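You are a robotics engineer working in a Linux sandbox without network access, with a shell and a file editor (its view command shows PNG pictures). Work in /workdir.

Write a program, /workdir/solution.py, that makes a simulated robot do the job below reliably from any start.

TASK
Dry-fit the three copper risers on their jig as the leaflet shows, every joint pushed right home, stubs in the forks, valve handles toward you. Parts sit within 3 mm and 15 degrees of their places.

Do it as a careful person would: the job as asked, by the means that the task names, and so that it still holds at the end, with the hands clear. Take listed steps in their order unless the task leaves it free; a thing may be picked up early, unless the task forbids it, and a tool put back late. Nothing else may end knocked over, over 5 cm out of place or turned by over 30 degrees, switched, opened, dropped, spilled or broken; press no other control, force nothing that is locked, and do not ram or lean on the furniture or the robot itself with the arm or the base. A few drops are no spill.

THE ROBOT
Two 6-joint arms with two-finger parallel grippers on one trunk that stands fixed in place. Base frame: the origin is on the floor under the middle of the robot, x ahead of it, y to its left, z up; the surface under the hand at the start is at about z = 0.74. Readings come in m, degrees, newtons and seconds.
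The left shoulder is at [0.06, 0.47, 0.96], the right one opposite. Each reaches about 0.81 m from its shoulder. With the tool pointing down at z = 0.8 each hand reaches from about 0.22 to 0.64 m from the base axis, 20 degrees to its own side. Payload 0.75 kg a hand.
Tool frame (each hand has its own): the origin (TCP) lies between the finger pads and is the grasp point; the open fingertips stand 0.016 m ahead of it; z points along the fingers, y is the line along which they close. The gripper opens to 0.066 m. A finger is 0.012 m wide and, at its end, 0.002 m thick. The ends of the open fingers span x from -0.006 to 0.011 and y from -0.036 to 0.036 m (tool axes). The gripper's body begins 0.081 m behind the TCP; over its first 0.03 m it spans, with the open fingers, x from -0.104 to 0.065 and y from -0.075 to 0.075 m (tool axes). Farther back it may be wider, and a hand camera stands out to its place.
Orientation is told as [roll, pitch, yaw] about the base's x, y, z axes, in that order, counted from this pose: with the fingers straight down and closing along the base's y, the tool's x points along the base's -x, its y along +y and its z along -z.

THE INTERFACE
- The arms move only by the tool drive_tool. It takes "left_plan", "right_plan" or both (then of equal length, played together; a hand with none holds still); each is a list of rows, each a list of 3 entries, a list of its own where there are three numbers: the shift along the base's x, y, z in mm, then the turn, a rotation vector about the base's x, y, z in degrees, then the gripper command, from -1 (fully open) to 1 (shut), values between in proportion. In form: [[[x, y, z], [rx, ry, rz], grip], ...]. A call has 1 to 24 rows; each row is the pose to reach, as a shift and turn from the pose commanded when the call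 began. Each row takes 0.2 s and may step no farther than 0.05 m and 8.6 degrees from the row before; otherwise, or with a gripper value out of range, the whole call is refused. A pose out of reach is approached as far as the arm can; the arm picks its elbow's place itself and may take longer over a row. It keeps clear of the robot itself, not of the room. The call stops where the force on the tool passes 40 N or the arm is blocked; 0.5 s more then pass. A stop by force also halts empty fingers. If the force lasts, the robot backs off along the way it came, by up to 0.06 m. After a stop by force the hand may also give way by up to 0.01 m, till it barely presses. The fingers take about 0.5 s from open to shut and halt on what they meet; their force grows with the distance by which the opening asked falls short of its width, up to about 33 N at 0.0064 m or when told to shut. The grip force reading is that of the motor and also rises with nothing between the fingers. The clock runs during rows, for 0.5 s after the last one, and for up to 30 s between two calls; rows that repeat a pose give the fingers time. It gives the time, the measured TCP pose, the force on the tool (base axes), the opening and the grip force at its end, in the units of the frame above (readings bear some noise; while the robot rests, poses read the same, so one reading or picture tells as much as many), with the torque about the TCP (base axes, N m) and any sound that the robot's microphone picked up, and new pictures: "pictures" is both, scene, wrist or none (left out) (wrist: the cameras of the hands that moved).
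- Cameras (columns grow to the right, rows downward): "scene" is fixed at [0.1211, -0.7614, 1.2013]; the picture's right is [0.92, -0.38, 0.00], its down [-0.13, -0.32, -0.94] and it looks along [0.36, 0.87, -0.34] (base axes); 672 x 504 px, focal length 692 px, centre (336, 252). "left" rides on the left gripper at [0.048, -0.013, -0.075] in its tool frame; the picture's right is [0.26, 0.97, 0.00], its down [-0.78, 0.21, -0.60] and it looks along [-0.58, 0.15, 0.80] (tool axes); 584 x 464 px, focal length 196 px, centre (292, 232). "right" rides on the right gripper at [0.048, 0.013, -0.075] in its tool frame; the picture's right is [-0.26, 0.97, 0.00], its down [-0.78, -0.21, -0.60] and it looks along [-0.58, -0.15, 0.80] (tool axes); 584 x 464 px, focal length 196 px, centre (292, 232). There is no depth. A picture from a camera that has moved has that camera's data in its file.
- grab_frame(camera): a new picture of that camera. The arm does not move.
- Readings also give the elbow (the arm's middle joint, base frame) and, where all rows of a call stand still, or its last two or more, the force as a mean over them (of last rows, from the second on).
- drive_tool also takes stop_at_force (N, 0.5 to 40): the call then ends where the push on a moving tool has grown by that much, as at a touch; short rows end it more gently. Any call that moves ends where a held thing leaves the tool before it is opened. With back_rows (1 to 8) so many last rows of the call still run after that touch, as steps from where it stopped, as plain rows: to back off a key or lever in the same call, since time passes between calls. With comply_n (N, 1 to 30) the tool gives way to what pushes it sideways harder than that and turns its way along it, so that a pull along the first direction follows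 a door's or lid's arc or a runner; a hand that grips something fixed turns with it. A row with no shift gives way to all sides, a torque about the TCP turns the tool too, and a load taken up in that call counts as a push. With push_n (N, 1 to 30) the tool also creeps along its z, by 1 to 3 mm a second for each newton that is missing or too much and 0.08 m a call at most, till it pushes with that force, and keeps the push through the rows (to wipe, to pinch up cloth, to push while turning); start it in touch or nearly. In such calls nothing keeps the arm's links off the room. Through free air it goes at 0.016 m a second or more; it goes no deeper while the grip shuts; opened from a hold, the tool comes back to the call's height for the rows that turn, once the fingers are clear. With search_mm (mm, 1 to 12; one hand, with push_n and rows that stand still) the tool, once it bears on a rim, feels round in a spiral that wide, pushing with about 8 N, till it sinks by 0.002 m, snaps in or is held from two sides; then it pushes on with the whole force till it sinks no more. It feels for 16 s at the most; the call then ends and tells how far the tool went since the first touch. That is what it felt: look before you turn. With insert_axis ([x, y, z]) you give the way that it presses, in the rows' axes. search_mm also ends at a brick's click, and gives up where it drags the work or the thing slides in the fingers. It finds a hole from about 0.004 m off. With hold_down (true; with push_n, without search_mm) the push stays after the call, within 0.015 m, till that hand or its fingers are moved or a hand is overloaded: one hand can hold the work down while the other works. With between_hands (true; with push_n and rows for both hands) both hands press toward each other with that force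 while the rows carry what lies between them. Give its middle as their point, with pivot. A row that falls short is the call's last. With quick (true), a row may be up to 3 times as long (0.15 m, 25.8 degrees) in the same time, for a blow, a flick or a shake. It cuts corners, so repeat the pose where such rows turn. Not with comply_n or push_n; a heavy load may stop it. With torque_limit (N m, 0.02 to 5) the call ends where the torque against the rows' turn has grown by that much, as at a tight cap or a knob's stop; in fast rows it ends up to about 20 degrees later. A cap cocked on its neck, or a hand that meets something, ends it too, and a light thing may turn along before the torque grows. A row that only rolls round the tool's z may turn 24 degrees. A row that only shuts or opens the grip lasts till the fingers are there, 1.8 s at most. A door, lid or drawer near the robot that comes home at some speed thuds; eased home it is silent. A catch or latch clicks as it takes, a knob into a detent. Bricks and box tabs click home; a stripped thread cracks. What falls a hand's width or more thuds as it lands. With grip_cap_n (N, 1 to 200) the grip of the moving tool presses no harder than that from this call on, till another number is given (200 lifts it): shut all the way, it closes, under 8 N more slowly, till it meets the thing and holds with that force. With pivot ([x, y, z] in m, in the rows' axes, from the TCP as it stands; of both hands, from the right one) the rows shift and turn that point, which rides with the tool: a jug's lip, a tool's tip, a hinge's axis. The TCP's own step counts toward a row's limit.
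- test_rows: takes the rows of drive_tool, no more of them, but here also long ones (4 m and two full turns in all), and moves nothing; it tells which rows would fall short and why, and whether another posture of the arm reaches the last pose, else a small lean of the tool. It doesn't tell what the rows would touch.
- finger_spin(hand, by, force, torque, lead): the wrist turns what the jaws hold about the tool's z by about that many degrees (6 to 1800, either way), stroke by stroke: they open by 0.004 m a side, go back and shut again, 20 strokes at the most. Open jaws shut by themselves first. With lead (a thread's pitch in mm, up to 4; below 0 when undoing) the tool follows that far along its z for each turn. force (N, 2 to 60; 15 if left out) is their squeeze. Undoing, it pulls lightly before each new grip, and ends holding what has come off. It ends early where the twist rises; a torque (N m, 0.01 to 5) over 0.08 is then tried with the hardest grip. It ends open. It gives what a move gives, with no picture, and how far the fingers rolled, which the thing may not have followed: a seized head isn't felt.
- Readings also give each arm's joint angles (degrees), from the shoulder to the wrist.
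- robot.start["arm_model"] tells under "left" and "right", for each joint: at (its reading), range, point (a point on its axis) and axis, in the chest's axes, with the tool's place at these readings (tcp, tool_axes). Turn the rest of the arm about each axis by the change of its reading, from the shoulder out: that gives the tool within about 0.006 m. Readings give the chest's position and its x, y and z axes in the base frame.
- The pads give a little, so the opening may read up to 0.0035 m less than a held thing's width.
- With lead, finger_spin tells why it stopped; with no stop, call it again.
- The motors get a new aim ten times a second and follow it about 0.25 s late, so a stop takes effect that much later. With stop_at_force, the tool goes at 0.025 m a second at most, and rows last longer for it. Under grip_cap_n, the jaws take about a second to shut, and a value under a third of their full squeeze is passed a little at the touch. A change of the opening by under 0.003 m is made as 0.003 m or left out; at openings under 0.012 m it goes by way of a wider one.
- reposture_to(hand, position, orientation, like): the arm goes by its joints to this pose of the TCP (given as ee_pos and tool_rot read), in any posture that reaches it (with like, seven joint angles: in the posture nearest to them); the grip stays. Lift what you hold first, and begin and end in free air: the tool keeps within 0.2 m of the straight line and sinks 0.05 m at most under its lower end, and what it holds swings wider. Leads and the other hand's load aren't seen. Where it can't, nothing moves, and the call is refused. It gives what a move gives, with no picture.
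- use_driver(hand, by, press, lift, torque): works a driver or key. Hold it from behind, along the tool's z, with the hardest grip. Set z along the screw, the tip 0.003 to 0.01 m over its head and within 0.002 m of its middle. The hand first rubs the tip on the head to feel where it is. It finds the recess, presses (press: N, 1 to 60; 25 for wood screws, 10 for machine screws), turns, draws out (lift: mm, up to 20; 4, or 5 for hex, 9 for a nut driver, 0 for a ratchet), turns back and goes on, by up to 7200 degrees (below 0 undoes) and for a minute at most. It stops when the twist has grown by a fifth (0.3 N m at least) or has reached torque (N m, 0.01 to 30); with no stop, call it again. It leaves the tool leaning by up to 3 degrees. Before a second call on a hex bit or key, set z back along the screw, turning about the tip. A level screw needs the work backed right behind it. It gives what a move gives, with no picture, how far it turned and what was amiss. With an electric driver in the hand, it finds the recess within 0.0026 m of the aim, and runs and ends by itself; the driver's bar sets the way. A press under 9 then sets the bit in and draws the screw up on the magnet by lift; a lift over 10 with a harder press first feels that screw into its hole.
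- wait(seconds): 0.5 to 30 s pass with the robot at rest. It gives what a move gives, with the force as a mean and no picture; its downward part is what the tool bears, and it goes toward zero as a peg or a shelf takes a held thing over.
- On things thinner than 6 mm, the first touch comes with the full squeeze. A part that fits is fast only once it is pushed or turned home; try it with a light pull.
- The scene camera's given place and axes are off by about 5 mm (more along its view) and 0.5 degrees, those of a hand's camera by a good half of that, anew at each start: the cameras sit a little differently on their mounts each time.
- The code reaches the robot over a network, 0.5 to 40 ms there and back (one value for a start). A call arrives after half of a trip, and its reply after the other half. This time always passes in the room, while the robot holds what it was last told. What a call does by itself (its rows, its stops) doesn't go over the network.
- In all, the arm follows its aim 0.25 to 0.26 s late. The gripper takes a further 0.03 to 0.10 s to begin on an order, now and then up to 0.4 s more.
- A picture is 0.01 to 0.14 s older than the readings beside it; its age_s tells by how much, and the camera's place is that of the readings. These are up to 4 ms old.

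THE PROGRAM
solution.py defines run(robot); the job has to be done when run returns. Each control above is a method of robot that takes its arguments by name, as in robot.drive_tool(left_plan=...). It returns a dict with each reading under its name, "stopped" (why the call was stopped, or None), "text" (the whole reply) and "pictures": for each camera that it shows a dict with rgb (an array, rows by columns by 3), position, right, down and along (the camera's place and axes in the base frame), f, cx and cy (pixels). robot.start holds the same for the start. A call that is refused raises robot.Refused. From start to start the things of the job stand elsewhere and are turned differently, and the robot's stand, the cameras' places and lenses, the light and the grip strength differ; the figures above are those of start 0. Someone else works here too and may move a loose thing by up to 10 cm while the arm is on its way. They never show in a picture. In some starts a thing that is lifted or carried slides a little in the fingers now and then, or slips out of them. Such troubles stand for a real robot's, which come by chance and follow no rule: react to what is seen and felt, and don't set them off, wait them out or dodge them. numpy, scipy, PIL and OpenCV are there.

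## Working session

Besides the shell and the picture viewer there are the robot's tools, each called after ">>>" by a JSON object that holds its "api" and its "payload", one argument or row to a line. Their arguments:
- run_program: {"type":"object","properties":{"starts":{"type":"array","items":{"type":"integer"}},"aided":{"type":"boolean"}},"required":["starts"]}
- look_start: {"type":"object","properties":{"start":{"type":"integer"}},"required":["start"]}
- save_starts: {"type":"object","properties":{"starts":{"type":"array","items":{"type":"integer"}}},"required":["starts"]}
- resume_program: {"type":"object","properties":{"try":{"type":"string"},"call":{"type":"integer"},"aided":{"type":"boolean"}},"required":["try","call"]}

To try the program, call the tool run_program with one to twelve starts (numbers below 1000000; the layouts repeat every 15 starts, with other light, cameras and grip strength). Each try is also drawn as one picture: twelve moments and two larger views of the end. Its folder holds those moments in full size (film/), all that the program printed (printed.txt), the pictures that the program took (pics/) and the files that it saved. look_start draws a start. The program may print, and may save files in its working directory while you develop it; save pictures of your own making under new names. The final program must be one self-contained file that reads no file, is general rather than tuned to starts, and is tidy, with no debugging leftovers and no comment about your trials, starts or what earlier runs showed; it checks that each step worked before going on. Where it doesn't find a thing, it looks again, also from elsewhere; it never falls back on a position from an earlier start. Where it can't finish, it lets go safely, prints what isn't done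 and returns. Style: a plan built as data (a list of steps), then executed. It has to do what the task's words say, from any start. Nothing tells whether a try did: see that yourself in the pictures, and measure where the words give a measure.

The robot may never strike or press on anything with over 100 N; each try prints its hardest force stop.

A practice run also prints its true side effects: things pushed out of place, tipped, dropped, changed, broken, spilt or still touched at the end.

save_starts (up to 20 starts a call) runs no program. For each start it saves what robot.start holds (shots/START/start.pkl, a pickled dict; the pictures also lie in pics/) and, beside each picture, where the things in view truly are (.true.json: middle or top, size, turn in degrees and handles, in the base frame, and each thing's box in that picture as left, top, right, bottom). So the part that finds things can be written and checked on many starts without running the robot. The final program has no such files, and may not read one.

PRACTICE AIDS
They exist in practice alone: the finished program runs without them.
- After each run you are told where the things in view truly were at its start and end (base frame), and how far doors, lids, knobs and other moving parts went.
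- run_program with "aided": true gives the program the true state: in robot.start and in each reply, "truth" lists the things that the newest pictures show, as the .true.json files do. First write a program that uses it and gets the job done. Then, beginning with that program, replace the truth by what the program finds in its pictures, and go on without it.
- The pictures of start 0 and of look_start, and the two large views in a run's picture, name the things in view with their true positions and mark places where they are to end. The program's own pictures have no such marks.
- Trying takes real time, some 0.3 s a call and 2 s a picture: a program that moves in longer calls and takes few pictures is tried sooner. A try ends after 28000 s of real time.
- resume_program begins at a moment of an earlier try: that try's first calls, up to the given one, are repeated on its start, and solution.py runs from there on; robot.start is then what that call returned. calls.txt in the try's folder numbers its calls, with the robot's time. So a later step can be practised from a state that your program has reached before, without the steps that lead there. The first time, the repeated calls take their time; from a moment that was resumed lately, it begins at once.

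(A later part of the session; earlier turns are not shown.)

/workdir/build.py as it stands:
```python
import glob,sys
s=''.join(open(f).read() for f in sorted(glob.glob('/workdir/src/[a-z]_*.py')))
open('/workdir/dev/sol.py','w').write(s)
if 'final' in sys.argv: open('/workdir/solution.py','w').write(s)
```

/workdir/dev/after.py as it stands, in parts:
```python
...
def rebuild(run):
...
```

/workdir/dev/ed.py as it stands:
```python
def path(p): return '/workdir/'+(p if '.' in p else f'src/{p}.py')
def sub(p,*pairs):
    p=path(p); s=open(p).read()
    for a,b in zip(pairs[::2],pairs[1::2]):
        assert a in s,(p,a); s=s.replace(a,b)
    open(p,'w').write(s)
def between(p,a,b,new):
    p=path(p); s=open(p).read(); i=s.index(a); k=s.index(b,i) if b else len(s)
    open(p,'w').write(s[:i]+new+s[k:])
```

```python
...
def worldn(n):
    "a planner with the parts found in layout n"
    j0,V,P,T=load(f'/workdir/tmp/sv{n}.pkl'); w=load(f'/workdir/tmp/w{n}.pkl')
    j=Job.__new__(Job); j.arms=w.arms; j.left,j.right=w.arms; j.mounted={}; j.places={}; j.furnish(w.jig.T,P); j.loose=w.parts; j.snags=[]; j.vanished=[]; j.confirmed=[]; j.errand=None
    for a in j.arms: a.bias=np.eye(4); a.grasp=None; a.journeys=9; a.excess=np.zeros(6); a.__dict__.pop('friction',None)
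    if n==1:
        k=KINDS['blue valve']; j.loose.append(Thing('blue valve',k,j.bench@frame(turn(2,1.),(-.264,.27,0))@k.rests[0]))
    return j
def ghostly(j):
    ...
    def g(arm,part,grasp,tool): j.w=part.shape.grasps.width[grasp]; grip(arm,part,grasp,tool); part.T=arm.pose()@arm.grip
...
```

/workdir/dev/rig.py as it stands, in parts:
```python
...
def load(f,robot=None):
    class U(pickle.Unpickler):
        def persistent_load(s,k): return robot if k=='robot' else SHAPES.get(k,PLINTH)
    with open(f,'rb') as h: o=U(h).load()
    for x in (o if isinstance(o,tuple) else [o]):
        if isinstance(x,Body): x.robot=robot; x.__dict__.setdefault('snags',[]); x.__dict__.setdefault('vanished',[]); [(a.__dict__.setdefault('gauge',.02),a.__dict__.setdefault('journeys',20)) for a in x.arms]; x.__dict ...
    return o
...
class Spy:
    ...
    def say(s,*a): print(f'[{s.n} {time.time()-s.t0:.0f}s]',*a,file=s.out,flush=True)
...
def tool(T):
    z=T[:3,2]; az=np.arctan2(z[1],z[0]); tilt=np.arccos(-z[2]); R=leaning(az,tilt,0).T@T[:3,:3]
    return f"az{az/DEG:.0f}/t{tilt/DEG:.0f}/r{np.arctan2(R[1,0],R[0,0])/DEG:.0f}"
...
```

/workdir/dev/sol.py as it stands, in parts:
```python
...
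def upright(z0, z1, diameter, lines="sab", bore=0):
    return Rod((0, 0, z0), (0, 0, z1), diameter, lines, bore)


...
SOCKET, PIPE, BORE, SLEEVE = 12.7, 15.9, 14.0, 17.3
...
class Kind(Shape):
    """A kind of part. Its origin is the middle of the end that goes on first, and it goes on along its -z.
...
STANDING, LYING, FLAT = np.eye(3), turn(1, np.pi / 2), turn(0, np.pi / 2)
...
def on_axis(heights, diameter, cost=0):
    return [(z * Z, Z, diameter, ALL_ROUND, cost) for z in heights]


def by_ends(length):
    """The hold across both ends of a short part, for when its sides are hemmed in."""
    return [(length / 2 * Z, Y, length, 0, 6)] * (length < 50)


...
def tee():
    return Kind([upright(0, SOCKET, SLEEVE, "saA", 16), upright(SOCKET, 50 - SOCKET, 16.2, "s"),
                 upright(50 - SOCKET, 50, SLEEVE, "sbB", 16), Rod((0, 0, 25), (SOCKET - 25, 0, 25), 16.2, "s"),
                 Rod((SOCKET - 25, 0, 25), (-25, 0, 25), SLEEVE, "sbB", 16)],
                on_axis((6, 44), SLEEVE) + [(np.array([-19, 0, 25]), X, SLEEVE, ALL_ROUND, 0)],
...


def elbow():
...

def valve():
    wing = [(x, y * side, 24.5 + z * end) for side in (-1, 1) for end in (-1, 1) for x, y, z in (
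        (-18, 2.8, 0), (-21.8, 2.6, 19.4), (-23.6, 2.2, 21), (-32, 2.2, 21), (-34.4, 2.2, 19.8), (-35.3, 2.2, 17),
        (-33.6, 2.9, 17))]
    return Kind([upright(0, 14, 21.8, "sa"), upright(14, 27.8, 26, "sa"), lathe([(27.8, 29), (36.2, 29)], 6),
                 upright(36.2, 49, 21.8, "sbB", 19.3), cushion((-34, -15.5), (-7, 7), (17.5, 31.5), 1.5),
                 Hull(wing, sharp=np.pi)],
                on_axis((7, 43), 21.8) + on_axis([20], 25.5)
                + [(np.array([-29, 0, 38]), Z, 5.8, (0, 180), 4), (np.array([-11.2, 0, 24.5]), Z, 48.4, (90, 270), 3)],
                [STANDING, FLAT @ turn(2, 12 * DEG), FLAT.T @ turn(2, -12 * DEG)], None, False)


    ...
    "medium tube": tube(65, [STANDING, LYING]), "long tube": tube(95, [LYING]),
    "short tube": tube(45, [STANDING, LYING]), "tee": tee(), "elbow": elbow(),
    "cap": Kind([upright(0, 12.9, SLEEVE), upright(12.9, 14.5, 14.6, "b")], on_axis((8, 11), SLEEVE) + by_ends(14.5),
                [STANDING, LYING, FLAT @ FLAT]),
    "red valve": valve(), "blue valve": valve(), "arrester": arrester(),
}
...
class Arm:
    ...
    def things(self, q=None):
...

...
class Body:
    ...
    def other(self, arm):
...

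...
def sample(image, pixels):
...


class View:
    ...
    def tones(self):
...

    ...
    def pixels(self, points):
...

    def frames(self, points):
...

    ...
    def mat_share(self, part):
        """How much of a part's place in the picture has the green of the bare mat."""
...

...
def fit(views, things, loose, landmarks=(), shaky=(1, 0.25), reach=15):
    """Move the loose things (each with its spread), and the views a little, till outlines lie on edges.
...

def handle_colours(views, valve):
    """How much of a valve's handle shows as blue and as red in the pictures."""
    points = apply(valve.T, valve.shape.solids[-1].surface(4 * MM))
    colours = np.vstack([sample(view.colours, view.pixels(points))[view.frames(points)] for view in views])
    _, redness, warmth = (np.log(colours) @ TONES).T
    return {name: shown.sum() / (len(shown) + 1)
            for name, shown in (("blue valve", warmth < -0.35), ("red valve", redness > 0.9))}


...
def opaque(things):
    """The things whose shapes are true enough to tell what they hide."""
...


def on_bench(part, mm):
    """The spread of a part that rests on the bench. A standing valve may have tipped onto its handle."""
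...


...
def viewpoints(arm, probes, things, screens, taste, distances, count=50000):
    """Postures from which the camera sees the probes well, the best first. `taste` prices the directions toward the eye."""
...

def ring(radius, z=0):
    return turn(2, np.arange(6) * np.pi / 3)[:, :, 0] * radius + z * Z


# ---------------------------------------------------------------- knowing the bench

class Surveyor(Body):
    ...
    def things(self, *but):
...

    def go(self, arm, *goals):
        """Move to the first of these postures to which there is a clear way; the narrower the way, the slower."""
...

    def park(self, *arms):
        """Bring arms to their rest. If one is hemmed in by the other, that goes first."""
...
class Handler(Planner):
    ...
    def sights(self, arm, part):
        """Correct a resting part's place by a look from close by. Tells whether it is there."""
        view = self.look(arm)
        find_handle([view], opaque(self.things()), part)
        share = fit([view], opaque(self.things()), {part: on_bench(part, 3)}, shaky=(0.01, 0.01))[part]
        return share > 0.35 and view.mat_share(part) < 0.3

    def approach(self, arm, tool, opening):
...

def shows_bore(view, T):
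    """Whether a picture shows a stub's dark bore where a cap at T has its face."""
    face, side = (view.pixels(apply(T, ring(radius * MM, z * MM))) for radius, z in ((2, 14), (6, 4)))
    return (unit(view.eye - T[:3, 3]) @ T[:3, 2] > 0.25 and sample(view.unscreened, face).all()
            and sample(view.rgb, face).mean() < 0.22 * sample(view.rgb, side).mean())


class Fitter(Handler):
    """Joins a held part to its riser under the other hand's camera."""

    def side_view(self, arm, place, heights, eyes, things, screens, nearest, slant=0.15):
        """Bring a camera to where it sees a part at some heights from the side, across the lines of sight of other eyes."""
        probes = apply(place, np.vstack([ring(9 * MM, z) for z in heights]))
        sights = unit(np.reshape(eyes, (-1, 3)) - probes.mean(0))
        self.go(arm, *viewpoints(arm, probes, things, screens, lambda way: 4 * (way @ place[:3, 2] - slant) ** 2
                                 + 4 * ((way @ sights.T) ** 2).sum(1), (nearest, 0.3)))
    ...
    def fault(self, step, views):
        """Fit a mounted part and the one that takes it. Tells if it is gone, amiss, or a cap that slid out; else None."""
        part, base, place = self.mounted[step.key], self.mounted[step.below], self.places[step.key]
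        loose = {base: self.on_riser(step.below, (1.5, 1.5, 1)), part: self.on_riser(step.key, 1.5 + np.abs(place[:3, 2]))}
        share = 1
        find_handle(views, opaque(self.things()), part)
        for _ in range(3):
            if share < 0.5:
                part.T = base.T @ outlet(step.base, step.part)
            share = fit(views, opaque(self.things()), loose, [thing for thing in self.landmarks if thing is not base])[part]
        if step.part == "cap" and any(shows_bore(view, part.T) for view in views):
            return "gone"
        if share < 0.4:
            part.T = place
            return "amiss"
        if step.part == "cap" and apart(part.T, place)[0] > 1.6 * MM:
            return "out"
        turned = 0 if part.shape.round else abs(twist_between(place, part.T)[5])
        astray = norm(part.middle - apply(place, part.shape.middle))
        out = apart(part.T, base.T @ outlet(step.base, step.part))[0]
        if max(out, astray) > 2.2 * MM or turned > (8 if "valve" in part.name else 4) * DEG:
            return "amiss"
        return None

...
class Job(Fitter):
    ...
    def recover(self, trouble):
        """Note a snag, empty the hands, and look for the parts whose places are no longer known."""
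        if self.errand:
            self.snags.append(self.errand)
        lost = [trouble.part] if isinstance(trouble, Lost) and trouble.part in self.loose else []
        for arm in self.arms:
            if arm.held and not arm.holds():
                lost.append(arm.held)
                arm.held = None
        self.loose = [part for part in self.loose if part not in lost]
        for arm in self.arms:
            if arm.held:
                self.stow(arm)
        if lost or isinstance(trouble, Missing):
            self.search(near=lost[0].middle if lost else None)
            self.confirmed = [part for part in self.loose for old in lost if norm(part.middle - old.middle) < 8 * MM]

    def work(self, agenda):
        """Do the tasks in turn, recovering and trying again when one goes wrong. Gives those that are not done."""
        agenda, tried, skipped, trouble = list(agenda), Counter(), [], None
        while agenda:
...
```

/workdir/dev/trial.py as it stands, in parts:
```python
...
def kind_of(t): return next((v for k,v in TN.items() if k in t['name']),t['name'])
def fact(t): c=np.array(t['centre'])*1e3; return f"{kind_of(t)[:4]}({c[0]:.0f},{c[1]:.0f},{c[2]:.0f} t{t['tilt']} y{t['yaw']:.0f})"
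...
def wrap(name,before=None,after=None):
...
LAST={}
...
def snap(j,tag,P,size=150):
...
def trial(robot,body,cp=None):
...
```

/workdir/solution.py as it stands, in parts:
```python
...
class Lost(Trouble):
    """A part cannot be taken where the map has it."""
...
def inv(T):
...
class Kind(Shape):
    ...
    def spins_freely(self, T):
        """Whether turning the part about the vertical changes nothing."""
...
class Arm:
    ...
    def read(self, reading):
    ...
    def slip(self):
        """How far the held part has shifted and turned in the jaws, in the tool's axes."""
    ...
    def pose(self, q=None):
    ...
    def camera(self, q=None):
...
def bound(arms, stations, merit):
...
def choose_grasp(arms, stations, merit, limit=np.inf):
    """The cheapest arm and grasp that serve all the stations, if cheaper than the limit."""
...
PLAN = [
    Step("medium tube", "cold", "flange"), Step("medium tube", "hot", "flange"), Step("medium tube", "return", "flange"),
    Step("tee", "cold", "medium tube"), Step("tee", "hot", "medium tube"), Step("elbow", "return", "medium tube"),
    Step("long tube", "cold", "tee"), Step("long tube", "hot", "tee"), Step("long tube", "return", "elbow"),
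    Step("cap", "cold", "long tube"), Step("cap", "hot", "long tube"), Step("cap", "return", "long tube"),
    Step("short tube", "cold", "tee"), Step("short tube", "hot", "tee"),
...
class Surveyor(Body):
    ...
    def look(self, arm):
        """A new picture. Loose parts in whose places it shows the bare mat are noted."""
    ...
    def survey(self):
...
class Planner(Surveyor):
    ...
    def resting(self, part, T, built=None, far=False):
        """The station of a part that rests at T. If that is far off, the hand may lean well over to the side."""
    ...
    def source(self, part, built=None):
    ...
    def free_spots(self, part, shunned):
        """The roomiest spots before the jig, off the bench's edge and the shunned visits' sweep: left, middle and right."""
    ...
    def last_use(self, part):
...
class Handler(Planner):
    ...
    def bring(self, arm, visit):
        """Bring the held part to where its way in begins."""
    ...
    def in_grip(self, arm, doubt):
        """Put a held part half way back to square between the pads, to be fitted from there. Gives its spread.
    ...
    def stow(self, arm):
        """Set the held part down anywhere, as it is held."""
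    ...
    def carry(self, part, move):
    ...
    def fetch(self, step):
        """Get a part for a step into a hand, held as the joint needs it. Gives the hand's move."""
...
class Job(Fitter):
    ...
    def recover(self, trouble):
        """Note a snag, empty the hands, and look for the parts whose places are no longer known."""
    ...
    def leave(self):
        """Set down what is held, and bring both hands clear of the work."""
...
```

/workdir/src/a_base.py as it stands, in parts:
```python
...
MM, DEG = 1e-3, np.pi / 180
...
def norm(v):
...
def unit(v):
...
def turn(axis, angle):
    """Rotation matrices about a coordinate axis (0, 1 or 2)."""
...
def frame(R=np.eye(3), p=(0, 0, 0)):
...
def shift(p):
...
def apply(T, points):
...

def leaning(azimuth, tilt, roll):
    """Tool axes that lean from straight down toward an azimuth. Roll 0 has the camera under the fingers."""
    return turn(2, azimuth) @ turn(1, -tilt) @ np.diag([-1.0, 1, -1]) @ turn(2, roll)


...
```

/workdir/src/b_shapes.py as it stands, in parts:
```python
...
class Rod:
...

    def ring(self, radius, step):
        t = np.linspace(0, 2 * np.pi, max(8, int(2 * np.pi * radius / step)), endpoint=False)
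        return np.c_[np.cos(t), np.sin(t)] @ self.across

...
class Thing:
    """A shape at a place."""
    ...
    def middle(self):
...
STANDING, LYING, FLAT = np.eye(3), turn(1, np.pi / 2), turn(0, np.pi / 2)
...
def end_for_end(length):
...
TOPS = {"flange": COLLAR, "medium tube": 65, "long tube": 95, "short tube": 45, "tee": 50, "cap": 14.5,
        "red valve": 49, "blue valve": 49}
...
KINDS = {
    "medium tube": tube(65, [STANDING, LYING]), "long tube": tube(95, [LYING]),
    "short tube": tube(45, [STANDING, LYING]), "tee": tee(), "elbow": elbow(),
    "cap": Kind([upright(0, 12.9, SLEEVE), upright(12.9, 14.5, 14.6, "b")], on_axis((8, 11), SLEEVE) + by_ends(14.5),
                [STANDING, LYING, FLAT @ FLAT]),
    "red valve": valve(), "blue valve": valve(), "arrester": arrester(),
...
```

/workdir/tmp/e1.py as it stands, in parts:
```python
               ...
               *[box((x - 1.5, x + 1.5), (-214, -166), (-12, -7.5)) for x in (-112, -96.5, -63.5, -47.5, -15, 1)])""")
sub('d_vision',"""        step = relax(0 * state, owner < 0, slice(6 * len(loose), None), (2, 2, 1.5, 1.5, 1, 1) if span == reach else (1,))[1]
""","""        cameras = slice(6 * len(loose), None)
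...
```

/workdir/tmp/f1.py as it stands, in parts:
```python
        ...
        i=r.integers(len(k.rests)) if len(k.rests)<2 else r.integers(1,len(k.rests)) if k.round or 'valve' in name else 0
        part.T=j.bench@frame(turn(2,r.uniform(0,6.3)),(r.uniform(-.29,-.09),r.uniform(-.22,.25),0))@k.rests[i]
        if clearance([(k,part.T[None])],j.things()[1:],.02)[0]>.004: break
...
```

View /workdir/tmp/m1.png

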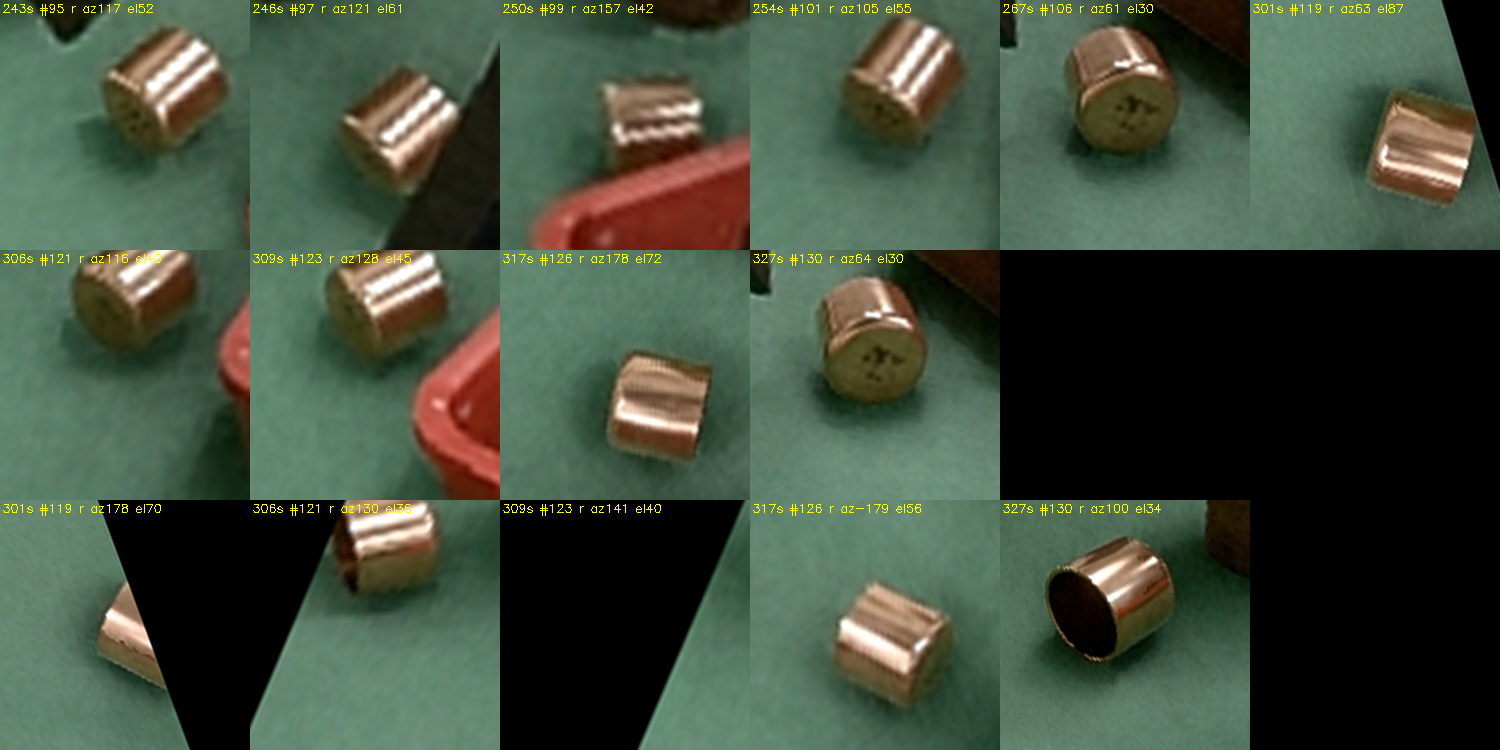

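View /workdir/runs/058_start3/film.png

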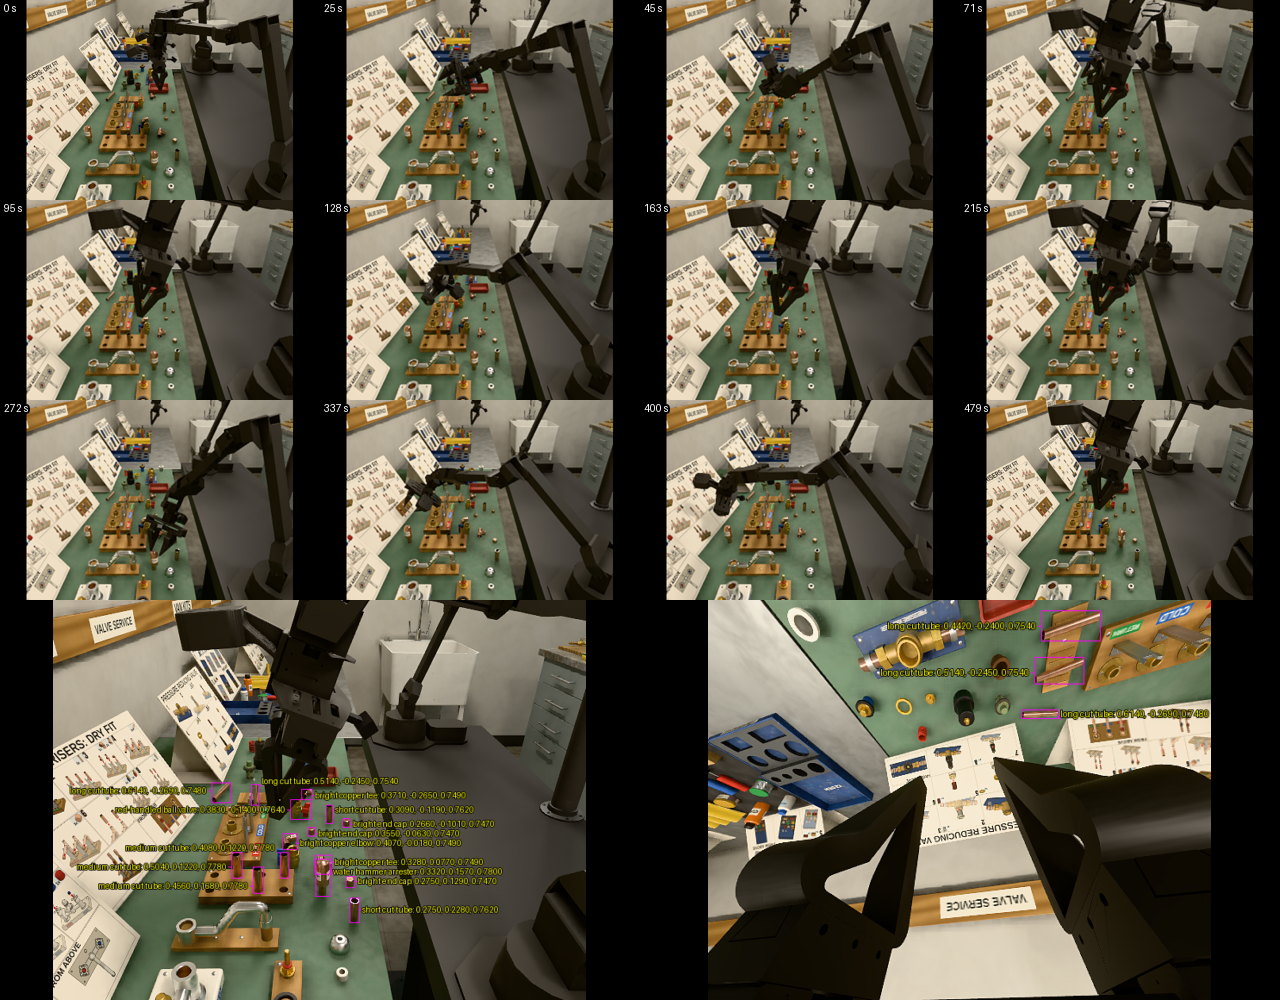

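```bash
cd /workdir; cat > tmp/c1.py <<'E'
import sys,glob; sys.path.insert(0,'/workdir/dev')
from rig import *
def ratio(view,T):
    face, side = (view.pixels(apply(T, ring(radius * MM, z * MM))) for radius, z in ((2, 14), (6, 4)))
    mat=view.rgb[(view.tones[...,1]<-.15)&(view.unscreened>0)].mean()
    return sample(view.rgb, face).mean()/sample(view.rgb, side).mean(),sample(view.rgb, face).mean()/mat,sample(view.unscreened, face).all()
R=[]
for f in sorted(glob.glob('/workdir/runs/0[45]*/fits/*_sights.pkl')):
    if f[14:17]<'046': continue
    try: V,things,loose,a,k,seen=load(f)
    except Exception: continue
    p=list(loose)[-1]
    if p.name!='cap': continue
    for v in V: v.rgb=cv2.imdecode(v.rgb,1)
    s=fit(V,things,loose,*a,**k)[p]; v=V[0]; d=unit(v.eye-p.middle)@p.T[:3,2]; T=p.T if d>0 else p.T@end_for_end(14.5)
    r=ratio(v,T); R.append((f[14:25],s,d,*r))
for r in sorted(R,key=lambda r:r[3])[:14]: print(r[0],np.round(r[1:],2))
print(len(R),np.percentile([r[2] for r in R],(0,10,50,90)))
from after import *
j,view,I,G=rebuild('058_start0')
for P,yaw in (((.4275,-.2923,.7477),68),((.4975,-.2855,.7477),-122)):
  for n in (95,97,99,101,106,119,121,123,126,130):
    v=view(I[n],.028); k=KINDS['cap']; p=Thing('cap',k,frame(turn(2,yaw*DEG),P)@frame(LYING)@shift(-k.middle))
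    if not v.frames(p.middle) or n<110 and yaw<0: continue
    s=fit([v],[],{p:on_bench(p,3)})[p]; d=unit(v.eye-p.middle)@p.T[:3,2]; T=p.T if d>0 else p.T@end_for_end(14.5)
    print(yaw,n,np.round((s,d,*ratio(v,T)),2))
E
OMP_NUM_THREADS=1 timeout 400 python3 tmp/c1.py
```

```text
058_start0/ [ 0.77 -0.87  0.59  0.53  1.  ]
058_start0/ [ 0.75 -0.86  0.6   0.56  1.  ]
058_start0/ [0.72 0.92 0.66 0.55 1.  ]
058_start0/ [0.66 0.93 0.74 0.78 1.  ]
050_start84 [0.55 0.98 0.78 0.82 1.  ]
050_start82 [0.56 0.99 0.79 0.8  1.  ]
050_start82 [0.55 0.93 0.83 0.87 1.  ]
050_start82 [0.72 0.93 0.84 0.75 1.  ]
048_start64 [0.77 0.35 1.02 0.64 1.  ]
048_start70 [0.74 0.35 1.03 0.53 1.  ]
048_start73 [0.7  0.38 1.07 0.59 1.  ]
050_start78 [0.66 0.36 1.07 0.57 1.  ]
050_start82 [0.7  0.65 1.11 0.95 1.  ]
052_start79 [0.61 0.1  1.14 1.47 1.  ]
39 [-0.87  0.28  0.36  0.93]
68 95 [0.76 0.45 0.39 0.5  1.  ]
68 97 [0.   0.3  0.41 0.54 0.  ]
68 99 [0.59 0.04 0.77 0.83 1.  ]
68 101 [0.76 0.49 0.33 0.45 1.  ]
68 106 [0.72 0.86 0.49 0.53 1.  ]
68 119 [0.49 0.07 1.06 1.21 1.  ]
68 121 [0.7  0.57 0.37 0.42 1.  ]
68 123 [0.69 0.4  0.37 0.51 1.  ]
68 126 [ 0.58 -0.06  0.84  1.28  1.  ]
68 130 [0.72 0.86 0.58 0.5  1.  ]
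-122 121 [ 0.67 -0.23  0.24  0.34  1.  ]
-122 126 [0.68 0.28 0.39 0.61 1.  ]
-122 130 [ 0.72 -0.57  0.04  0.04  1.  ]
```

```bash
cd /workdir; python3 - <<'E'
import sys; sys.path.insert(0,'dev')
from ed import *
between('h_work','def shows_bore(','class Fitter','')
sub('d_vision','def handle_colours(','''def is_open_end(view, T):
    """Whether a picture shows a dark bore where a cap at T has its face; None if it does not look onto that face."""
    face, side = (view.pixels(apply(T, ring(radius * MM, z * MM))) for radius, z in ((2, 14), (6, 4)))
    if unit(view.eye - T[:3, 3]) @ T[:3, 2] < 0.25 or not sample(view.unscreened, face).all():
        return None
    return sample(view.rgb, face).mean() < 0.22 * sample(view.rgb, side).mean()


def face_cap(view, cap):
    """Turn a cap end for end if a picture that looks well onto one of its ends shows it to be the other."""
    flipped, slant = cap.T @ end_for_end(TOPS["cap"]), unit(view.eye - cap.middle) @ cap.T[:3, 2]
    near, far = (cap.T, flipped) if slant > 0 else (flipped, cap.T)
    if abs(slant) > 0.55 and (is_open := is_open_end(view, near)) is not None:
        cap.T = far if is_open else near


def handle_colours(''')
between('g_job','def ring(','# ---------------------------------------------------------------- knowing','')
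sub('a_base','def leaning(','''def ring(radius, z=0):
    return turn(2, np.arange(6) * np.pi / 3)[:, :, 0] * radius + z * Z


def leaning(''')
sub('h_work','any(shows_bore(view','any(is_open_end(view',
'''        return share > 0.35 and view.mat_share(part) < 0.3
''','''        there = share > 0.35 and view.mat_share(part) < 0.3
        if there and part.name == "cap":
            face_cap(view, part)
        return there

    def inspect(self, cap):
        """Look onto an end of a cap that may have tumbled, since its outline does not tell which end is open."""
        arm = self.left if cap.middle[1] > 0 else self.right
        self.park(self.other(arm))
        self.go(arm, *viewpoints(arm, cap.middle + ring(9 * MM), self.things(), opaque(self.things(cap)),
                                 lambda way: 40 * (np.abs(way @ cap.T[:3, 2]) - 0.75) ** 2, (0.11, 0.25)))
        self.sights(arm, cap)
''',
'''        self.loose = [part for part in self.loose if part not in lost]
        for arm in self.arms:
''','''        self.loose = [part for part in self.loose if part not in lost]
        known = self.things(*(arm.held for arm in self.arms))
        for arm in self.arms:
''','''if norm(part.middle - old.middle) < 8 * MM]
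''','''if norm(part.middle - old.middle) < 8 * MM]
        for cap in (part for part in self.loose if part.name == "cap" and part not in known):
            with suppress(Trouble):
                self.inspect(cap)
''')
E
python3 build.py; grep -n "ring(" src/*.py | head -30; (OMP_NUM_THREADS=1 timeout 100 python3 tmp/f1.py 0 16 blue_valve,red_valve 5,9,3,0 > tmp/o1.txt 2>&1 &  OMP_NUM_THREADS=1 timeout 100 python3 tmp/f1.py 20 24 cap 5,9,3,0 > tmp/o2.txt 2>&1; wait); cat tmp/o1.txt tmp/o2.txt | grep -E "CASE|OK|TROUBLE|LOOP|Error" | paste - - | cut -c1-170
```

```text
src/a_base.py:124:def ring(radius, z=0):
src/b_shapes.py:17:        self.corners = np.vstack([end + self.radius * self.ring(1, 0.4) for end in (self.a, self.b)])
src/b_shapes.py:19:    def ring(self, radius, step):
src/b_shapes.py:24:        ring = self.ring(self.radius, step)
src/b_shapes.py:58:            ring = self.ring(radius, step)
src/d_vision.py:175:    face, side = (view.pixels(apply(T, ring(radius * MM, z * MM))) for radius, z in ((2, 14), (6, 4)))
src/g_job.py:136:            arm, wish = self.left if spot[1] > 0 else self.right, unit(Z + slant * ring(1)[RNG.integers(6)])
src/g_job.py:139:                self.go(arm, *viewpoints(arm, spot + ring(70 * MM), self.things(), self.things(clutter),
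src/g_job.py:154:            rounds[0] = (np.r_[near[:2], BENCH_HEIGHT + 10 * MM] + ring(50 * MM)[[0, 2, 3, 5]], 0.5, True)
src/g_job.py:307:    def fingering(self, part, points, outward, azimuths, tilts):
src/h_work.py:22:        self.go(arm, *viewpoints(arm, cap.middle + ring(9 * MM), self.things(), opaque(self.things(cap)),
src/h_work.py:36:    def bring(self, arm, visit):
src/h_work.py:100:        self.bring(arm, visit)
src/h_work.py:145:        touch = self.fingering(part, crest - 2 * MM * way, Z, np.arange(0, 360, 20), np.arange(10, 70, 10))
src/h_work.py:192:        probes = apply(place, np.vstack([ring(9 * MM, z) for z in heights]))
src/h_work.py:417:        touch = self.fingering(cap, [apply(cap.T, TOPS["cap"] * MM * Z)], cap.T[:3, 2], (-20, 0, 20), (50, 60, 70))
src/h_work.py:461:        self.bring(arm, visit)
src/h_work.py:490:        self.bring(move.arm, move.visits[1])
CASE 0 L 5 [0.65 0.06] red valve of the hot riser [-282, -212, -6] rest 2 z [-0.99 -0.14 -0.01]	  OK 2 2s
CASE 1 L 9 [ 0.64 -0.06] blue valve of the cold riser [-261, 226, -6] rest 2 z [ 0.3   0.95 -0.  ]	  OK 2 2s
CASE 2 L 3 [ 0.54 -0.05] red valve of the hot riser [-252, -194, -6] rest 1 z [-0.99  0.11  0.  ]	  OK 1 0s
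CASE 3 L 0 [0.55 0.  ] red valve of the hot riser [-130, 54, -6] rest 1 z [ 1.   -0.08 -0.  ]	  OK 1 1s
CASE 4 L 5 [0.65 0.06] red valve of the hot riser [-263, 14, -6] rest 1 z [-0.87  0.49 -0.01]	  OK 0 0s
CASE 5 L 9 [ 0.64 -0.06] red valve of the hot riser [-187, -86, -6] rest 2 z [0.93 0.36 0.  ]	  OK 2 1s
CASE 6 L 3 [ 0.54 -0.05] blue valve of the cold riser [-216, -44, -6] rest 2 z [-0.83 -0.56  0.  ]	  OK 0 0s
CASE 7 L 0 [0.55 0.  ] red valve of the hot riser [-135, -114, -6] rest 2 z [ 0.59  0.81 -0.  ]	  OK 2 1s
CASE 8 L 5 [0.65 0.06] red valve of the hot riser [-226, 151, -6] rest 1 z [-0.05 -1.   -0.  ]	  OK 0 0s
CASE 9 L 9 [ 0.64 -0.06] blue valve of the cold riser [-203, 8, -6] rest 2 z [-0.16  0.99 -0.  ]	  OK 2 1s
CASE 10 L 3 [ 0.54 -0.05] red valve of the hot riser [-261, 130, -6] rest 1 z [-0.38 -0.92  0.  ]	  OK 1 0s
CASE 11 L 0 [0.55 0.  ] blue valve of the cold riser [-170, -207, -6] rest 1 z [-0.01  1.   -0.  ]	  OK 1 0s
CASE 12 L 5 [0.65 0.06] red valve of the hot riser [-252, -136, -6] rest 1 z [-0.3  -0.95 -0.  ]	  OK 2 1s
CASE 13 L 9 [ 0.64 -0.06] red valve of the hot riser [-128, -97, -6] rest 2 z [0.79 0.62 0.  ]	  OK 2 1s
CASE 14 L 3 [ 0.54 -0.05] blue valve of the cold riser [-138, 117, -6] rest 1 z [-0.32  0.95  0.  ]	  OK 1 1s
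CASE 15 L 0 [0.55 0.  ] red valve of the hot riser [-221, -199, -6] rest 2 z [ 0.91  0.42 -0.  ]	  OK 1 0s
CASE 20 L 5 [0.65 0.06] cap of the return riser [-266, 26, -9] rest 1 z [-0.97  0.22 -0.01]	  OK 0 1s
CASE 21 L 9 [ 0.64 -0.06] cap of the cold riser [-148, -178, -11] rest 2 z [ 0. -0. -1.]	  OK 1 2s
CASE 22 L 3 [ 0.54 -0.05] cap of the return riser [-272, 87, -9] rest 1 z [ 0.3   0.95 -0.  ]	  OK 0 1s
CASE 23 L 0 [0.55 0.  ] cap of the cold riser [-264, -167, -11] rest 2 z [-0. -0. -1.]	  OK 1 4s
CASE 24 L 5 [0.65 0.06] cap of the hot riser [-175, 18, -9] rest 1 z [-0.84  0.55 -0.01]	  OK 0 1s
CASE 25 L 9 [ 0.64 -0.06] cap of the hot riser [-247, -47, -9] rest 1 z [ 1.   -0.01  0.  ]	  OK 1 1s
CASE 26 L 3 [ 0.54 -0.05] cap of the return riser [-276, 115, -9] rest 1 z [0.09 1.   0.  ]	  OK 0 1s
CASE 27 L 0 [0.55 0.  ] cap of the cold riser [-266, -68, -11] rest 2 z [-0. -0. -1.]	  OK 1 4s
CASE 28 L 5 [0.65 0.06] cap of the hot riser [-133, -65, -9] rest 1 z [-0.98 -0.22 -0.01]	  OK 0 0s
CASE 29 L 9 [ 0.64 -0.06] cap of the return riser [-186, -95, -9] rest 1 z [-1.   -0.04 -0.  ]	  OK 1 3s
CASE 30 L 3 [ 0.54 -0.05] cap of the cold riser [-272, 59, -9] rest 1 z [-0.91  0.42  0.  ]	  OK 0 1s
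CASE 31 L 0 [0.55 0.  ] cap of the hot riser [-155, 2, -11] rest 2 z [-0. -0. -1.]	  OK 1 4s
CASE 32 L 5 [0.65 0.06] cap of the return riser [-215, -68, -9] rest 1 z [-0.89 -0.46 -0.01]	  OK 0 0s
CASE 33 L 9 [ 0.64 -0.06] cap of the return riser [-108, -101, -9] rest 1 z [-0.91 -0.42 -0.  ]	  OK 0 1s
CASE 34 L 3 [ 0.54 -0.05] cap of the cold riser [-241, 86, -9] rest 1 z [ 0.71 -0.7  -0.  ]	  OK 0 1s
CASE 35 L 0 [0.55 0.  ] cap of the cold riser [-199, 207, -9] rest 1 z [ 1.    0.01 -0.  ]	  OK 0 1s
CASE 36 L 5 [0.65 0.06] cap of the hot riser [-111, -30, -9] rest 1 z [-0.81  0.58 -0.01]	  OK 0 0s
CASE 37 L 9 [ 0.64 -0.06] cap of the cold riser [-276, 110, -11] rest 2 z [ 0. -0. -1.]	  OK 1 2s
CASE 38 L 3 [ 0.54 -0.05] cap of the cold riser [-146, 78, -9] rest 1 z [-0.01  1.    0.  ]	  OK 1 4s
CASE 39 L 0 [0.55 0.  ] cap of the return riser [-263, -76, -11] rest 2 z [-0. -0. -1.]	  OK 1 3s
CASE 40 L 5 [0.65 0.06] cap of the hot riser [-195, -61, -9] rest 1 z [ 0.9  -0.45  0.01]	  OK 0 1s
CASE 41 L 9 [ 0.64 -0.06] cap of the hot riser [-265, 169, -11] rest 2 z [ 0. -0. -1.]	  OK 1 2s
CASE 42 L 3 [ 0.54 -0.05] cap of the cold riser [-200, -46, -9] rest 1 z [ 0.69  0.73 -0.  ]	  OK 0 1s
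CASE 43 L 0 [0.55 0.  ] cap of the hot riser [-286, 174, -11] rest 2 z [-0. -0. -1.]	  OK 1 3s
```

```bash
cd /workdir; sed -i 's/r.uniform(-.29,-.09),r.uniform(-.22,.25)/r.uniform(-.29,float(os.environ.get("XM",-.09))),r.uniform(-.28,.28)/' tmp/f1.py; (XM=.08 OMP_NUM_THREADS=1 timeout 150 python3 tmp/f1.py 100 50 arrester,short_tube,medium_tube,blue_valve,cap 5,9,3,0,1,2,7,11 > tmp/o1.txt 2>&1 & XM=.08 OMP_NUM_THREADS=1 timeout 150 python3 tmp/f1.py 200 50 tee,elbow,long_tube 5,9,3,0,1,2,7,11 > tmp/o2.txt 2>&1; wait); cat tmp/o1.txt tmp/o2.txt | grep -E "CASE|OK|TROUBLE|LOOP|Error" | paste - - | grep -c OK;  cat tmp/o1.txt tmp/o2.txt | grep -E "CASE|OK|TROUBLE|LOOP|Error" | paste - - | grep -v OK| cut -c1-190
```

```text
80
CASE 109 L 2 [0.6  0.09] medium tube of the hot riser [-89, 280, -10] rest 1 z [-1.   -0.02  0.  ]	  TROUBLE the medium tube lies where no hand can take it
CASE 113 L 9 [ 0.64 -0.06] short tube of the cold riser [80, -2, -10] rest 1 z [-0.97  0.25 -0.  ]	  TROUBLE the short tube lies where no hand can take it
CASE 129 L 9 [ 0.64 -0.06] medium tube of the hot riser [42, 220, -10] rest 1 z [ 0.11  0.99 -0.  ]	  TROUBLE the medium tube lies where no hand can take it
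CASE 135 L 11 [ 0.6 -0.1] medium tube of the hot riser [-222, 229, -10] rest 1 z [ 0.17  0.99 -0.  ]	CASE 200 L 5 [0.65 0.06] tee of the hot riser [-279, -180, -10] rest 0 z [-0.87  0.5  -0.
  TROUBLE the elbow lies where no hand can take it	CASE 224 L 5 [0.65 0.06] long tube of the hot riser [52, -125, -10] rest 0 z [0.06 1.   0.  ]
  TROUBLE the long tube lies where no hand can take it	CASE 225 L 9 [ 0.64 -0.06] long tube of the hot riser [79, -151, -10] rest 0 z [-0.91  0.41 -0.01]
```

```bash
cd /workdir; cat > tmp/drop2.py <<'E'
import sys; sys.path.insert(0,'/workdir/dev')
from trial import *
wrap('inspect',after=lambda j,r,cap:j.robot.say('INSPECTED',cap.T[:3,2],unit(LAST['views'][0].eye-cap.middle)@cap.T[:3,2]))
def lay(j,part,i):
    k=part.shape; src=j.source(part)
    S=[j.resting(part,frame(j.bench[:3,:3]@turn(2,y*DEG),s)@k.rests[i]) for s in j.free_spots(part,()) for y in range(0,1 if k.spins_freely(k.rests[i]) else 360,30)]
    S.sort(key=lambda s:bound(j.arms,[src,s],k.carrying))
    m=min((m for s in S[:6] if (m:=choose_grasp(j.arms,[src,s],k.carrying))),key=lambda m:m.cost); j.carry(part,m)
def again(j,part):
    j.recover(Lost(part)); new=min((p for p in j.loose if p.name==part.name),key=lambda p:norm(p.middle-part.middle))
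    j.robot.say('FOUND',(new.middle/MM,new.T[2,:3]),[fact(t) for t in j.robot.seen if kind_of(t)==part.name])
    for p in j.loose:
        if p.name==new.name and p is not new: p.name='other'
    for _ in range(4):
        try:
            move=j.fetch(j.last_use(new)); j.bring(move.arm,move.visits[1]); arm=move.arm
            V=[j.look(arm)]; s=sol.fit(V,[],{new:j.in_grip(arm,1.5)},shaky=(.01,.01)); arm.grip=inv(arm.pose())@new.T
            j.robot.say('HELD',list(s.values()),arm.slip()[:3]/MM,arm.slip()[3:]/DEG,near(j,new)); snap(j,'held',new.middle,250); j.stow(arm); return
        except Trouble as t:
            j.robot.say('TROUBLE',t); j.recover(t)
def body(j):
    j.survey()
    if abs(j.jig.T[1,3])<.02:
        part=min((p for p in j.loose if p.name=='cap'),key=lambda p:p.middle[0]); lay(j,part,1); lay(j,part,2); again(j,part)
    else:
        part=next(p for p in j.loose if p.name=='blue valve'); lay(j,part,2); again(j,part)
    j.leave()
def run(robot): trial(robot,body)
E
cat > tmp/g9.py <<'E'
import sys; sys.path.insert(0,'/workdir/dev'); sys.path.insert(0,'/workdir/tmp')
from ghost import *
src=open('/workdir/tmp/drop2.py').read(); exec(src[src.index('def lay'):src.index('def again')])
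j=worldn(0); ghostly(j); part=min((p for p in j.loose if p.name=='cap'),key=lambda p:p.middle[0]); lay(j,part,1); lay(j,part,2); j.inspect(part); print(unit(j.right.camera()[:3,3]-part.middle),unit(j.left.camera()[:3,3]-part.middle)); j.fetch(PLAN[11])
j=worldn(5); ghostly(j); part=next(p for p in j.loose if p.name=='blue valve'); lay(j,part,2); j.fetch(j.last_use(part))
E
OMP_NUM_THREADS=1 timeout 200 python3 tmp/g9.py 2>&1 | cut -c1-200; cp tmp/drop2.py solution.py
```

```text
    take cap@[-249, -31] L c1.5 hold[0, 0, 11] d12 az-130/t50/r-0 > az60/t40/r-180
Traceback (most recent call last):
  File "/workdir/tmp/g9.py", line 4, in <module>
    j=worldn(0); ghostly(j); part=min((p for p in j.loose if p.name=='cap'),key=lambda p:p.middle[0]); lay(j,part,1); lay(j,part,2); j.inspect(part); print(unit(j.right.camera()[:3,3]-part.middle),uni
                                                                                                                      ~~~^^^^^^^^^^
  File "<string>", line 5, in lay
ValueError: min() iterable argument is empty
```

```bash
cd /workdir; python3 - <<'E'
import sys; sys.path.insert(0,'dev')
from ed import *
between('tmp/drop2.py','def lay(','def again','''def lay(j,part,i,then=None):
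    k=part.shape; src=j.source(part)
    st=lambda i:[j.resting(part,frame(j.bench[:3,:3]@turn(2,y*DEG),s)@k.rests[i]) for s in j.free_spots(part,()) for y in range(0,1 if k.spins_freely(k.rests[i]) else 360,30)]
    S=st(i); N=st(then) if then else []
    S.sort(key=lambda s:bound(j.arms,[src,s],k.carrying)+min((bound(j.arms,[s,n],k.carrying) for n in N),default=0))
    m=next(m for s in S if (m:=choose_grasp(j.arms,[src,s],k.carrying))); j.carry(part,m)
''')
sub('tmp/drop2.py','lay(j,part,1);','lay(j,part,1,2);'); sub('tmp/g9.py','lay(j,part,1);','lay(j,part,1,2);')
E
OMP_NUM_THREADS=1 timeout 200 python3 tmp/g9.py 2>&1 | cut -c1-200; cp tmp/drop2.py solution.py
```

```text
    take cap@[-249, -31] L c1.5 hold[0, 0, 11] d12 az-130/t50/r-0 > az60/t40/r-180
Traceback (most recent call last):
  File "/workdir/tmp/g9.py", line 4, in <module>
    j=worldn(0); ghostly(j); part=min((p for p in j.loose if p.name=='cap'),key=lambda p:p.middle[0]); lay(j,part,1,2); lay(j,part,2); j.inspect(part); print(unit(j.right.camera()[:3,3]-part.middle),u
                                                                                                                        ~~~^^^^^^^^^^
  File "<string>", line 6, in lay
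StopIteration
```

```bash
cd /workdir; OMP_NUM_THREADS=1 timeout 100 python3 tmp/f1.py 21 3 cap 5,9,3,0 | cut -c1-200; cat > tmp/g8.py <<'E'
import sys; sys.path.insert(0,'/workdir/dev')
from ghost import *
k=KINDS['cap']; g=k.grasps
for m in np.unique(g.middle.round(4),axis=0):
    s=norm(g.middle-m)<1e-4
    for d in (2,8,12): print(m*1e3,d,sorted(np.round(np.degrees(np.arctan2(g.tool[s&(abs(norm(g.middle-g.tool[:,:3,3])-d*MM)<1e-4)][:,0,2],-g.tool[s&(abs(norm(g.middle-g.tool[:,:3,3])-d*MM)<1e-4)][:,2,2]))).astype(int).tolist()))
E
python3 tmp/g8.py | cut -c1-220
```

```text
CASE 21 L 9 [ 0.64 -0.06] cap of the cold riser [-148, -230, -11] rest 2 z [ 0. -0. -1.]
     red valve@[-174, -210] R c7.8 hold[0, 0, 43] d12 az-64/t30/r0 > az49/t30/r-1 up [ 0. -0.  1.] elbow [92, 61]
     cap@[-148, -230] R c8.3 hold[0, 0, 8] d12 az-32/t40/r-180 > az-21/t50/r-0 up [-1.   -0.    0.01] elbow [105, 117]
     cap@[-200, -200] R c5.0 hold[0, 0, 11] d12 az159/t30/r-180 > az19/t32/r-157 up [-0.98 -0.21 -0.  ] elbow [74, 67]
  OK 2 6s
CASE 22 L 3 [ 0.54 -0.05] cap of the return riser [-272, 86, -9] rest 1 z [ 0.3   0.95 -0.  ]
     cap@[-272, 86] R c7.2 hold[0, 0, 8] d12 az162/t10/r90 > az93/t6/r-87 up [-0.99 -0.11  0.  ] elbow [58, 77]
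  OK 0 1s
CASE 23 L 0 [0.55 0.  ] cap of the cold riser [-264, -216, -11] rest 2 z [-0. -0. -1.]
     cap@[-264, -216] R c10.8 hold[0, 0, 8] d12 az-108/t40/r180 > az-60/t50/r-0 up [-1. -0.  0.] elbow [88, 51]
     cap@[-170, -100] R c6.6 hold[0, 0, 11] d12 az120/t40/r-180 > az7/t40/r-171 up [-0.99 -0.1   0.  ] elbow [90, 72]
  OK 1 4s
[0.  0.  7.2] 2 [-90, -90, -90, -90, -90, -90, -90, -90, -90, -90, -90, -90, -90, -90, -90, -90, -90, 0, 90, 90, 90, 90, 90, 90, 90, 90, 90, 90, 90, 90, 90, 90, 90, 90, 90, 151]
[0.  0.  7.2] 8 [-90, -90, -90, -90, -90, -90, -90, -90, -90, -90, -90, -90, -90, -90, -90, -90, -90, 0, 90, 90, 90, 90, 90, 90, 90, 90, 90, 90, 90, 90, 90, 90, 90, 90, 90, 151]
[0.  0.  7.2] 12 [-90, -90, -90, -90, -90, -90, -90, -90, -90, -90, -90, -90, -90, -90, -90, -90, -90, 0, 90, 90, 90, 90, 90, 90, 90, 90, 90, 90, 90, 90, 90, 90, 90, 90, 90, 151]
[0. 0. 8.] 2 [-170, -160, -150, -140, -130, -120, -110, -100, -90, -80, -70, -60, -50, -40, -30, -20, -10, 0, 10, 20, 30, 40, 50, 60, 70, 80, 90, 100, 110, 120, 130, 140, 150, 160, 170, 180]
[0. 0. 8.] 8 [-170, -160, -150, -140, -130, -120, -110, -100, -90, -80, -70, -60, -50, -40, -30, -20, -10, 0, 10, 20, 30, 40, 50, 60, 70, 80, 90, 100, 110, 120, 130, 140, 150, 160, 170, 180]
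[0. 0. 8.] 12 [-170, -160, -150, -140, -130, -120, -110, -100, -90, -80, -70, -60, -50, -40, -30, -20, -10, 0, 10, 20, 30, 40, 50, 60, 70, 80, 90, 100, 110, 120, 130, 140, 150, 160, 170, 180]
[ 0.  0. 11.] 2 [-170, -160, -150, -140, -130, -120, -110, -100, -90, -80, -70, -60, -50, -40, -30, -20, -10, 0, 10, 20, 30, 40, 50, 60, 70, 80, 90, 100, 110, 120, 130, 140, 150, 160, 170, 180]
[ 0.  0. 11.] 8 [-170, -160, -150, -140, -130, -120, -110, -100, -90, -80, -70, -60, -50, -40, -30, -20, -10, 0, 10, 20, 30, 40, 50, 60, 70, 80, 90, 100, 110, 120, 130, 140, 150, 160, 170, 180]
[ 0.  0. 11.] 12 [-170, -160, -150, -140, -130, -120, -110, -100, -90, -80, -70, -60, -50, -40, -30, -20, -10, 0, 10, 20, 30, 40, 50, 60, 70, 80, 90, 100, 110, 120, 130, 140, 150, 160, 170, 180]
```

```bash
cd /workdir; python3 - <<'E'
import sys; sys.path.insert(0,'dev')
from ed import *
between('b_shapes','    "cap": Kind(','    "red valve": valve()','')
sub('b_shapes','"tee": tee(), "elbow": elbow(),','"tee": tee(), "elbow": elbow(), "cap": cap(),','def valve():','''def cap():
    return Kind([upright(0, 12.9, SLEEVE), upright(12.9, 14.5, 14.6, "b")],
                on_axis((8, 11), SLEEVE) + on_axis([4], SLEEVE, 2.5) + by_ends(14.5), [STANDING, LYING, FLAT @ FLAT])


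def valve():''')
E
python3 build.py; grep -n "cap()" dev/sol.py; OMP_NUM_THREADS=1 timeout 200 python3 tmp/g9.py 2>&1 | cut -c1-200; OMP_NUM_THREADS=1 timeout 100 python3 tmp/f1.py 21 3 cap 5,9,3,0 | cut -c1-200; cp tmp/drop2.py solution.py
```

```text
501:def cap():
537:    "short tube": tube(45, [STANDING, LYING]), "tee": tee(), "elbow": elbow(), "cap": cap(),
    take cap@[-249, -31] L c1.5 hold[0, 0, 11] d12 az-130/t50/r-0 > az60/t40/r-180
Traceback (most recent call last):
  File "/workdir/tmp/g9.py", line 4, in <module>
    j=worldn(0); ghostly(j); part=min((p for p in j.loose if p.name=='cap'),key=lambda p:p.middle[0]); lay(j,part,1,2); lay(j,part,2); j.inspect(part); print(unit(j.right.camera()[:3,3]-part.middle),u
                                                                                                                        ~~~^^^^^^^^^^
  File "<string>", line 6, in lay
StopIteration
CASE 21 L 9 [ 0.64 -0.06] cap of the cold riser [-148, -230, -11] rest 2 z [ 0. -0. -1.]
     red valve@[-174, -210] R c7.8 hold[0, 0, 43] d12 az-64/t30/r0 > az49/t30/r-1 up [ 0. -0.  1.] elbow [92, 61]
     cap@[-148, -230] R c8.3 hold[0, 0, 8] d12 az-32/t40/r-180 > az-21/t50/r-0 up [-1.   -0.    0.01] elbow [105, 117]
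     cap@[-200, -200] R c5.0 hold[0, 0, 11] d12 az159/t30/r-180 > az19/t32/r-157 up [-0.98 -0.21 -0.  ] elbow [74, 67]
  OK 2 8s
CASE 22 L 3 [ 0.54 -0.05] cap of the return riser [-272, 86, -9] rest 1 z [ 0.3   0.95 -0.  ]
     cap@[-272, 86] R c7.2 hold[0, 0, 8] d12 az162/t10/r90 > az93/t6/r-87 up [-0.99 -0.11  0.  ] elbow [58, 77]
  OK 0 1s
CASE 23 L 0 [0.55 0.  ] cap of the cold riser [-264, -216, -11] rest 2 z [-0. -0. -1.]
     cap@[-264, -216] R c10.5 hold[0, 0, 4] d12 az-168/t50/r0 > az120/t40/r180 up [ 1. -0. -0.] elbow [84, 90]
     cap@[-170, -100] R c4.9 hold[0, 0, 11] d12 az-60/t30/r-180 > az20/t32/r-157 up [-0.98 -0.21  0.  ] elbow [66, 72]
  OK 1 5s
```

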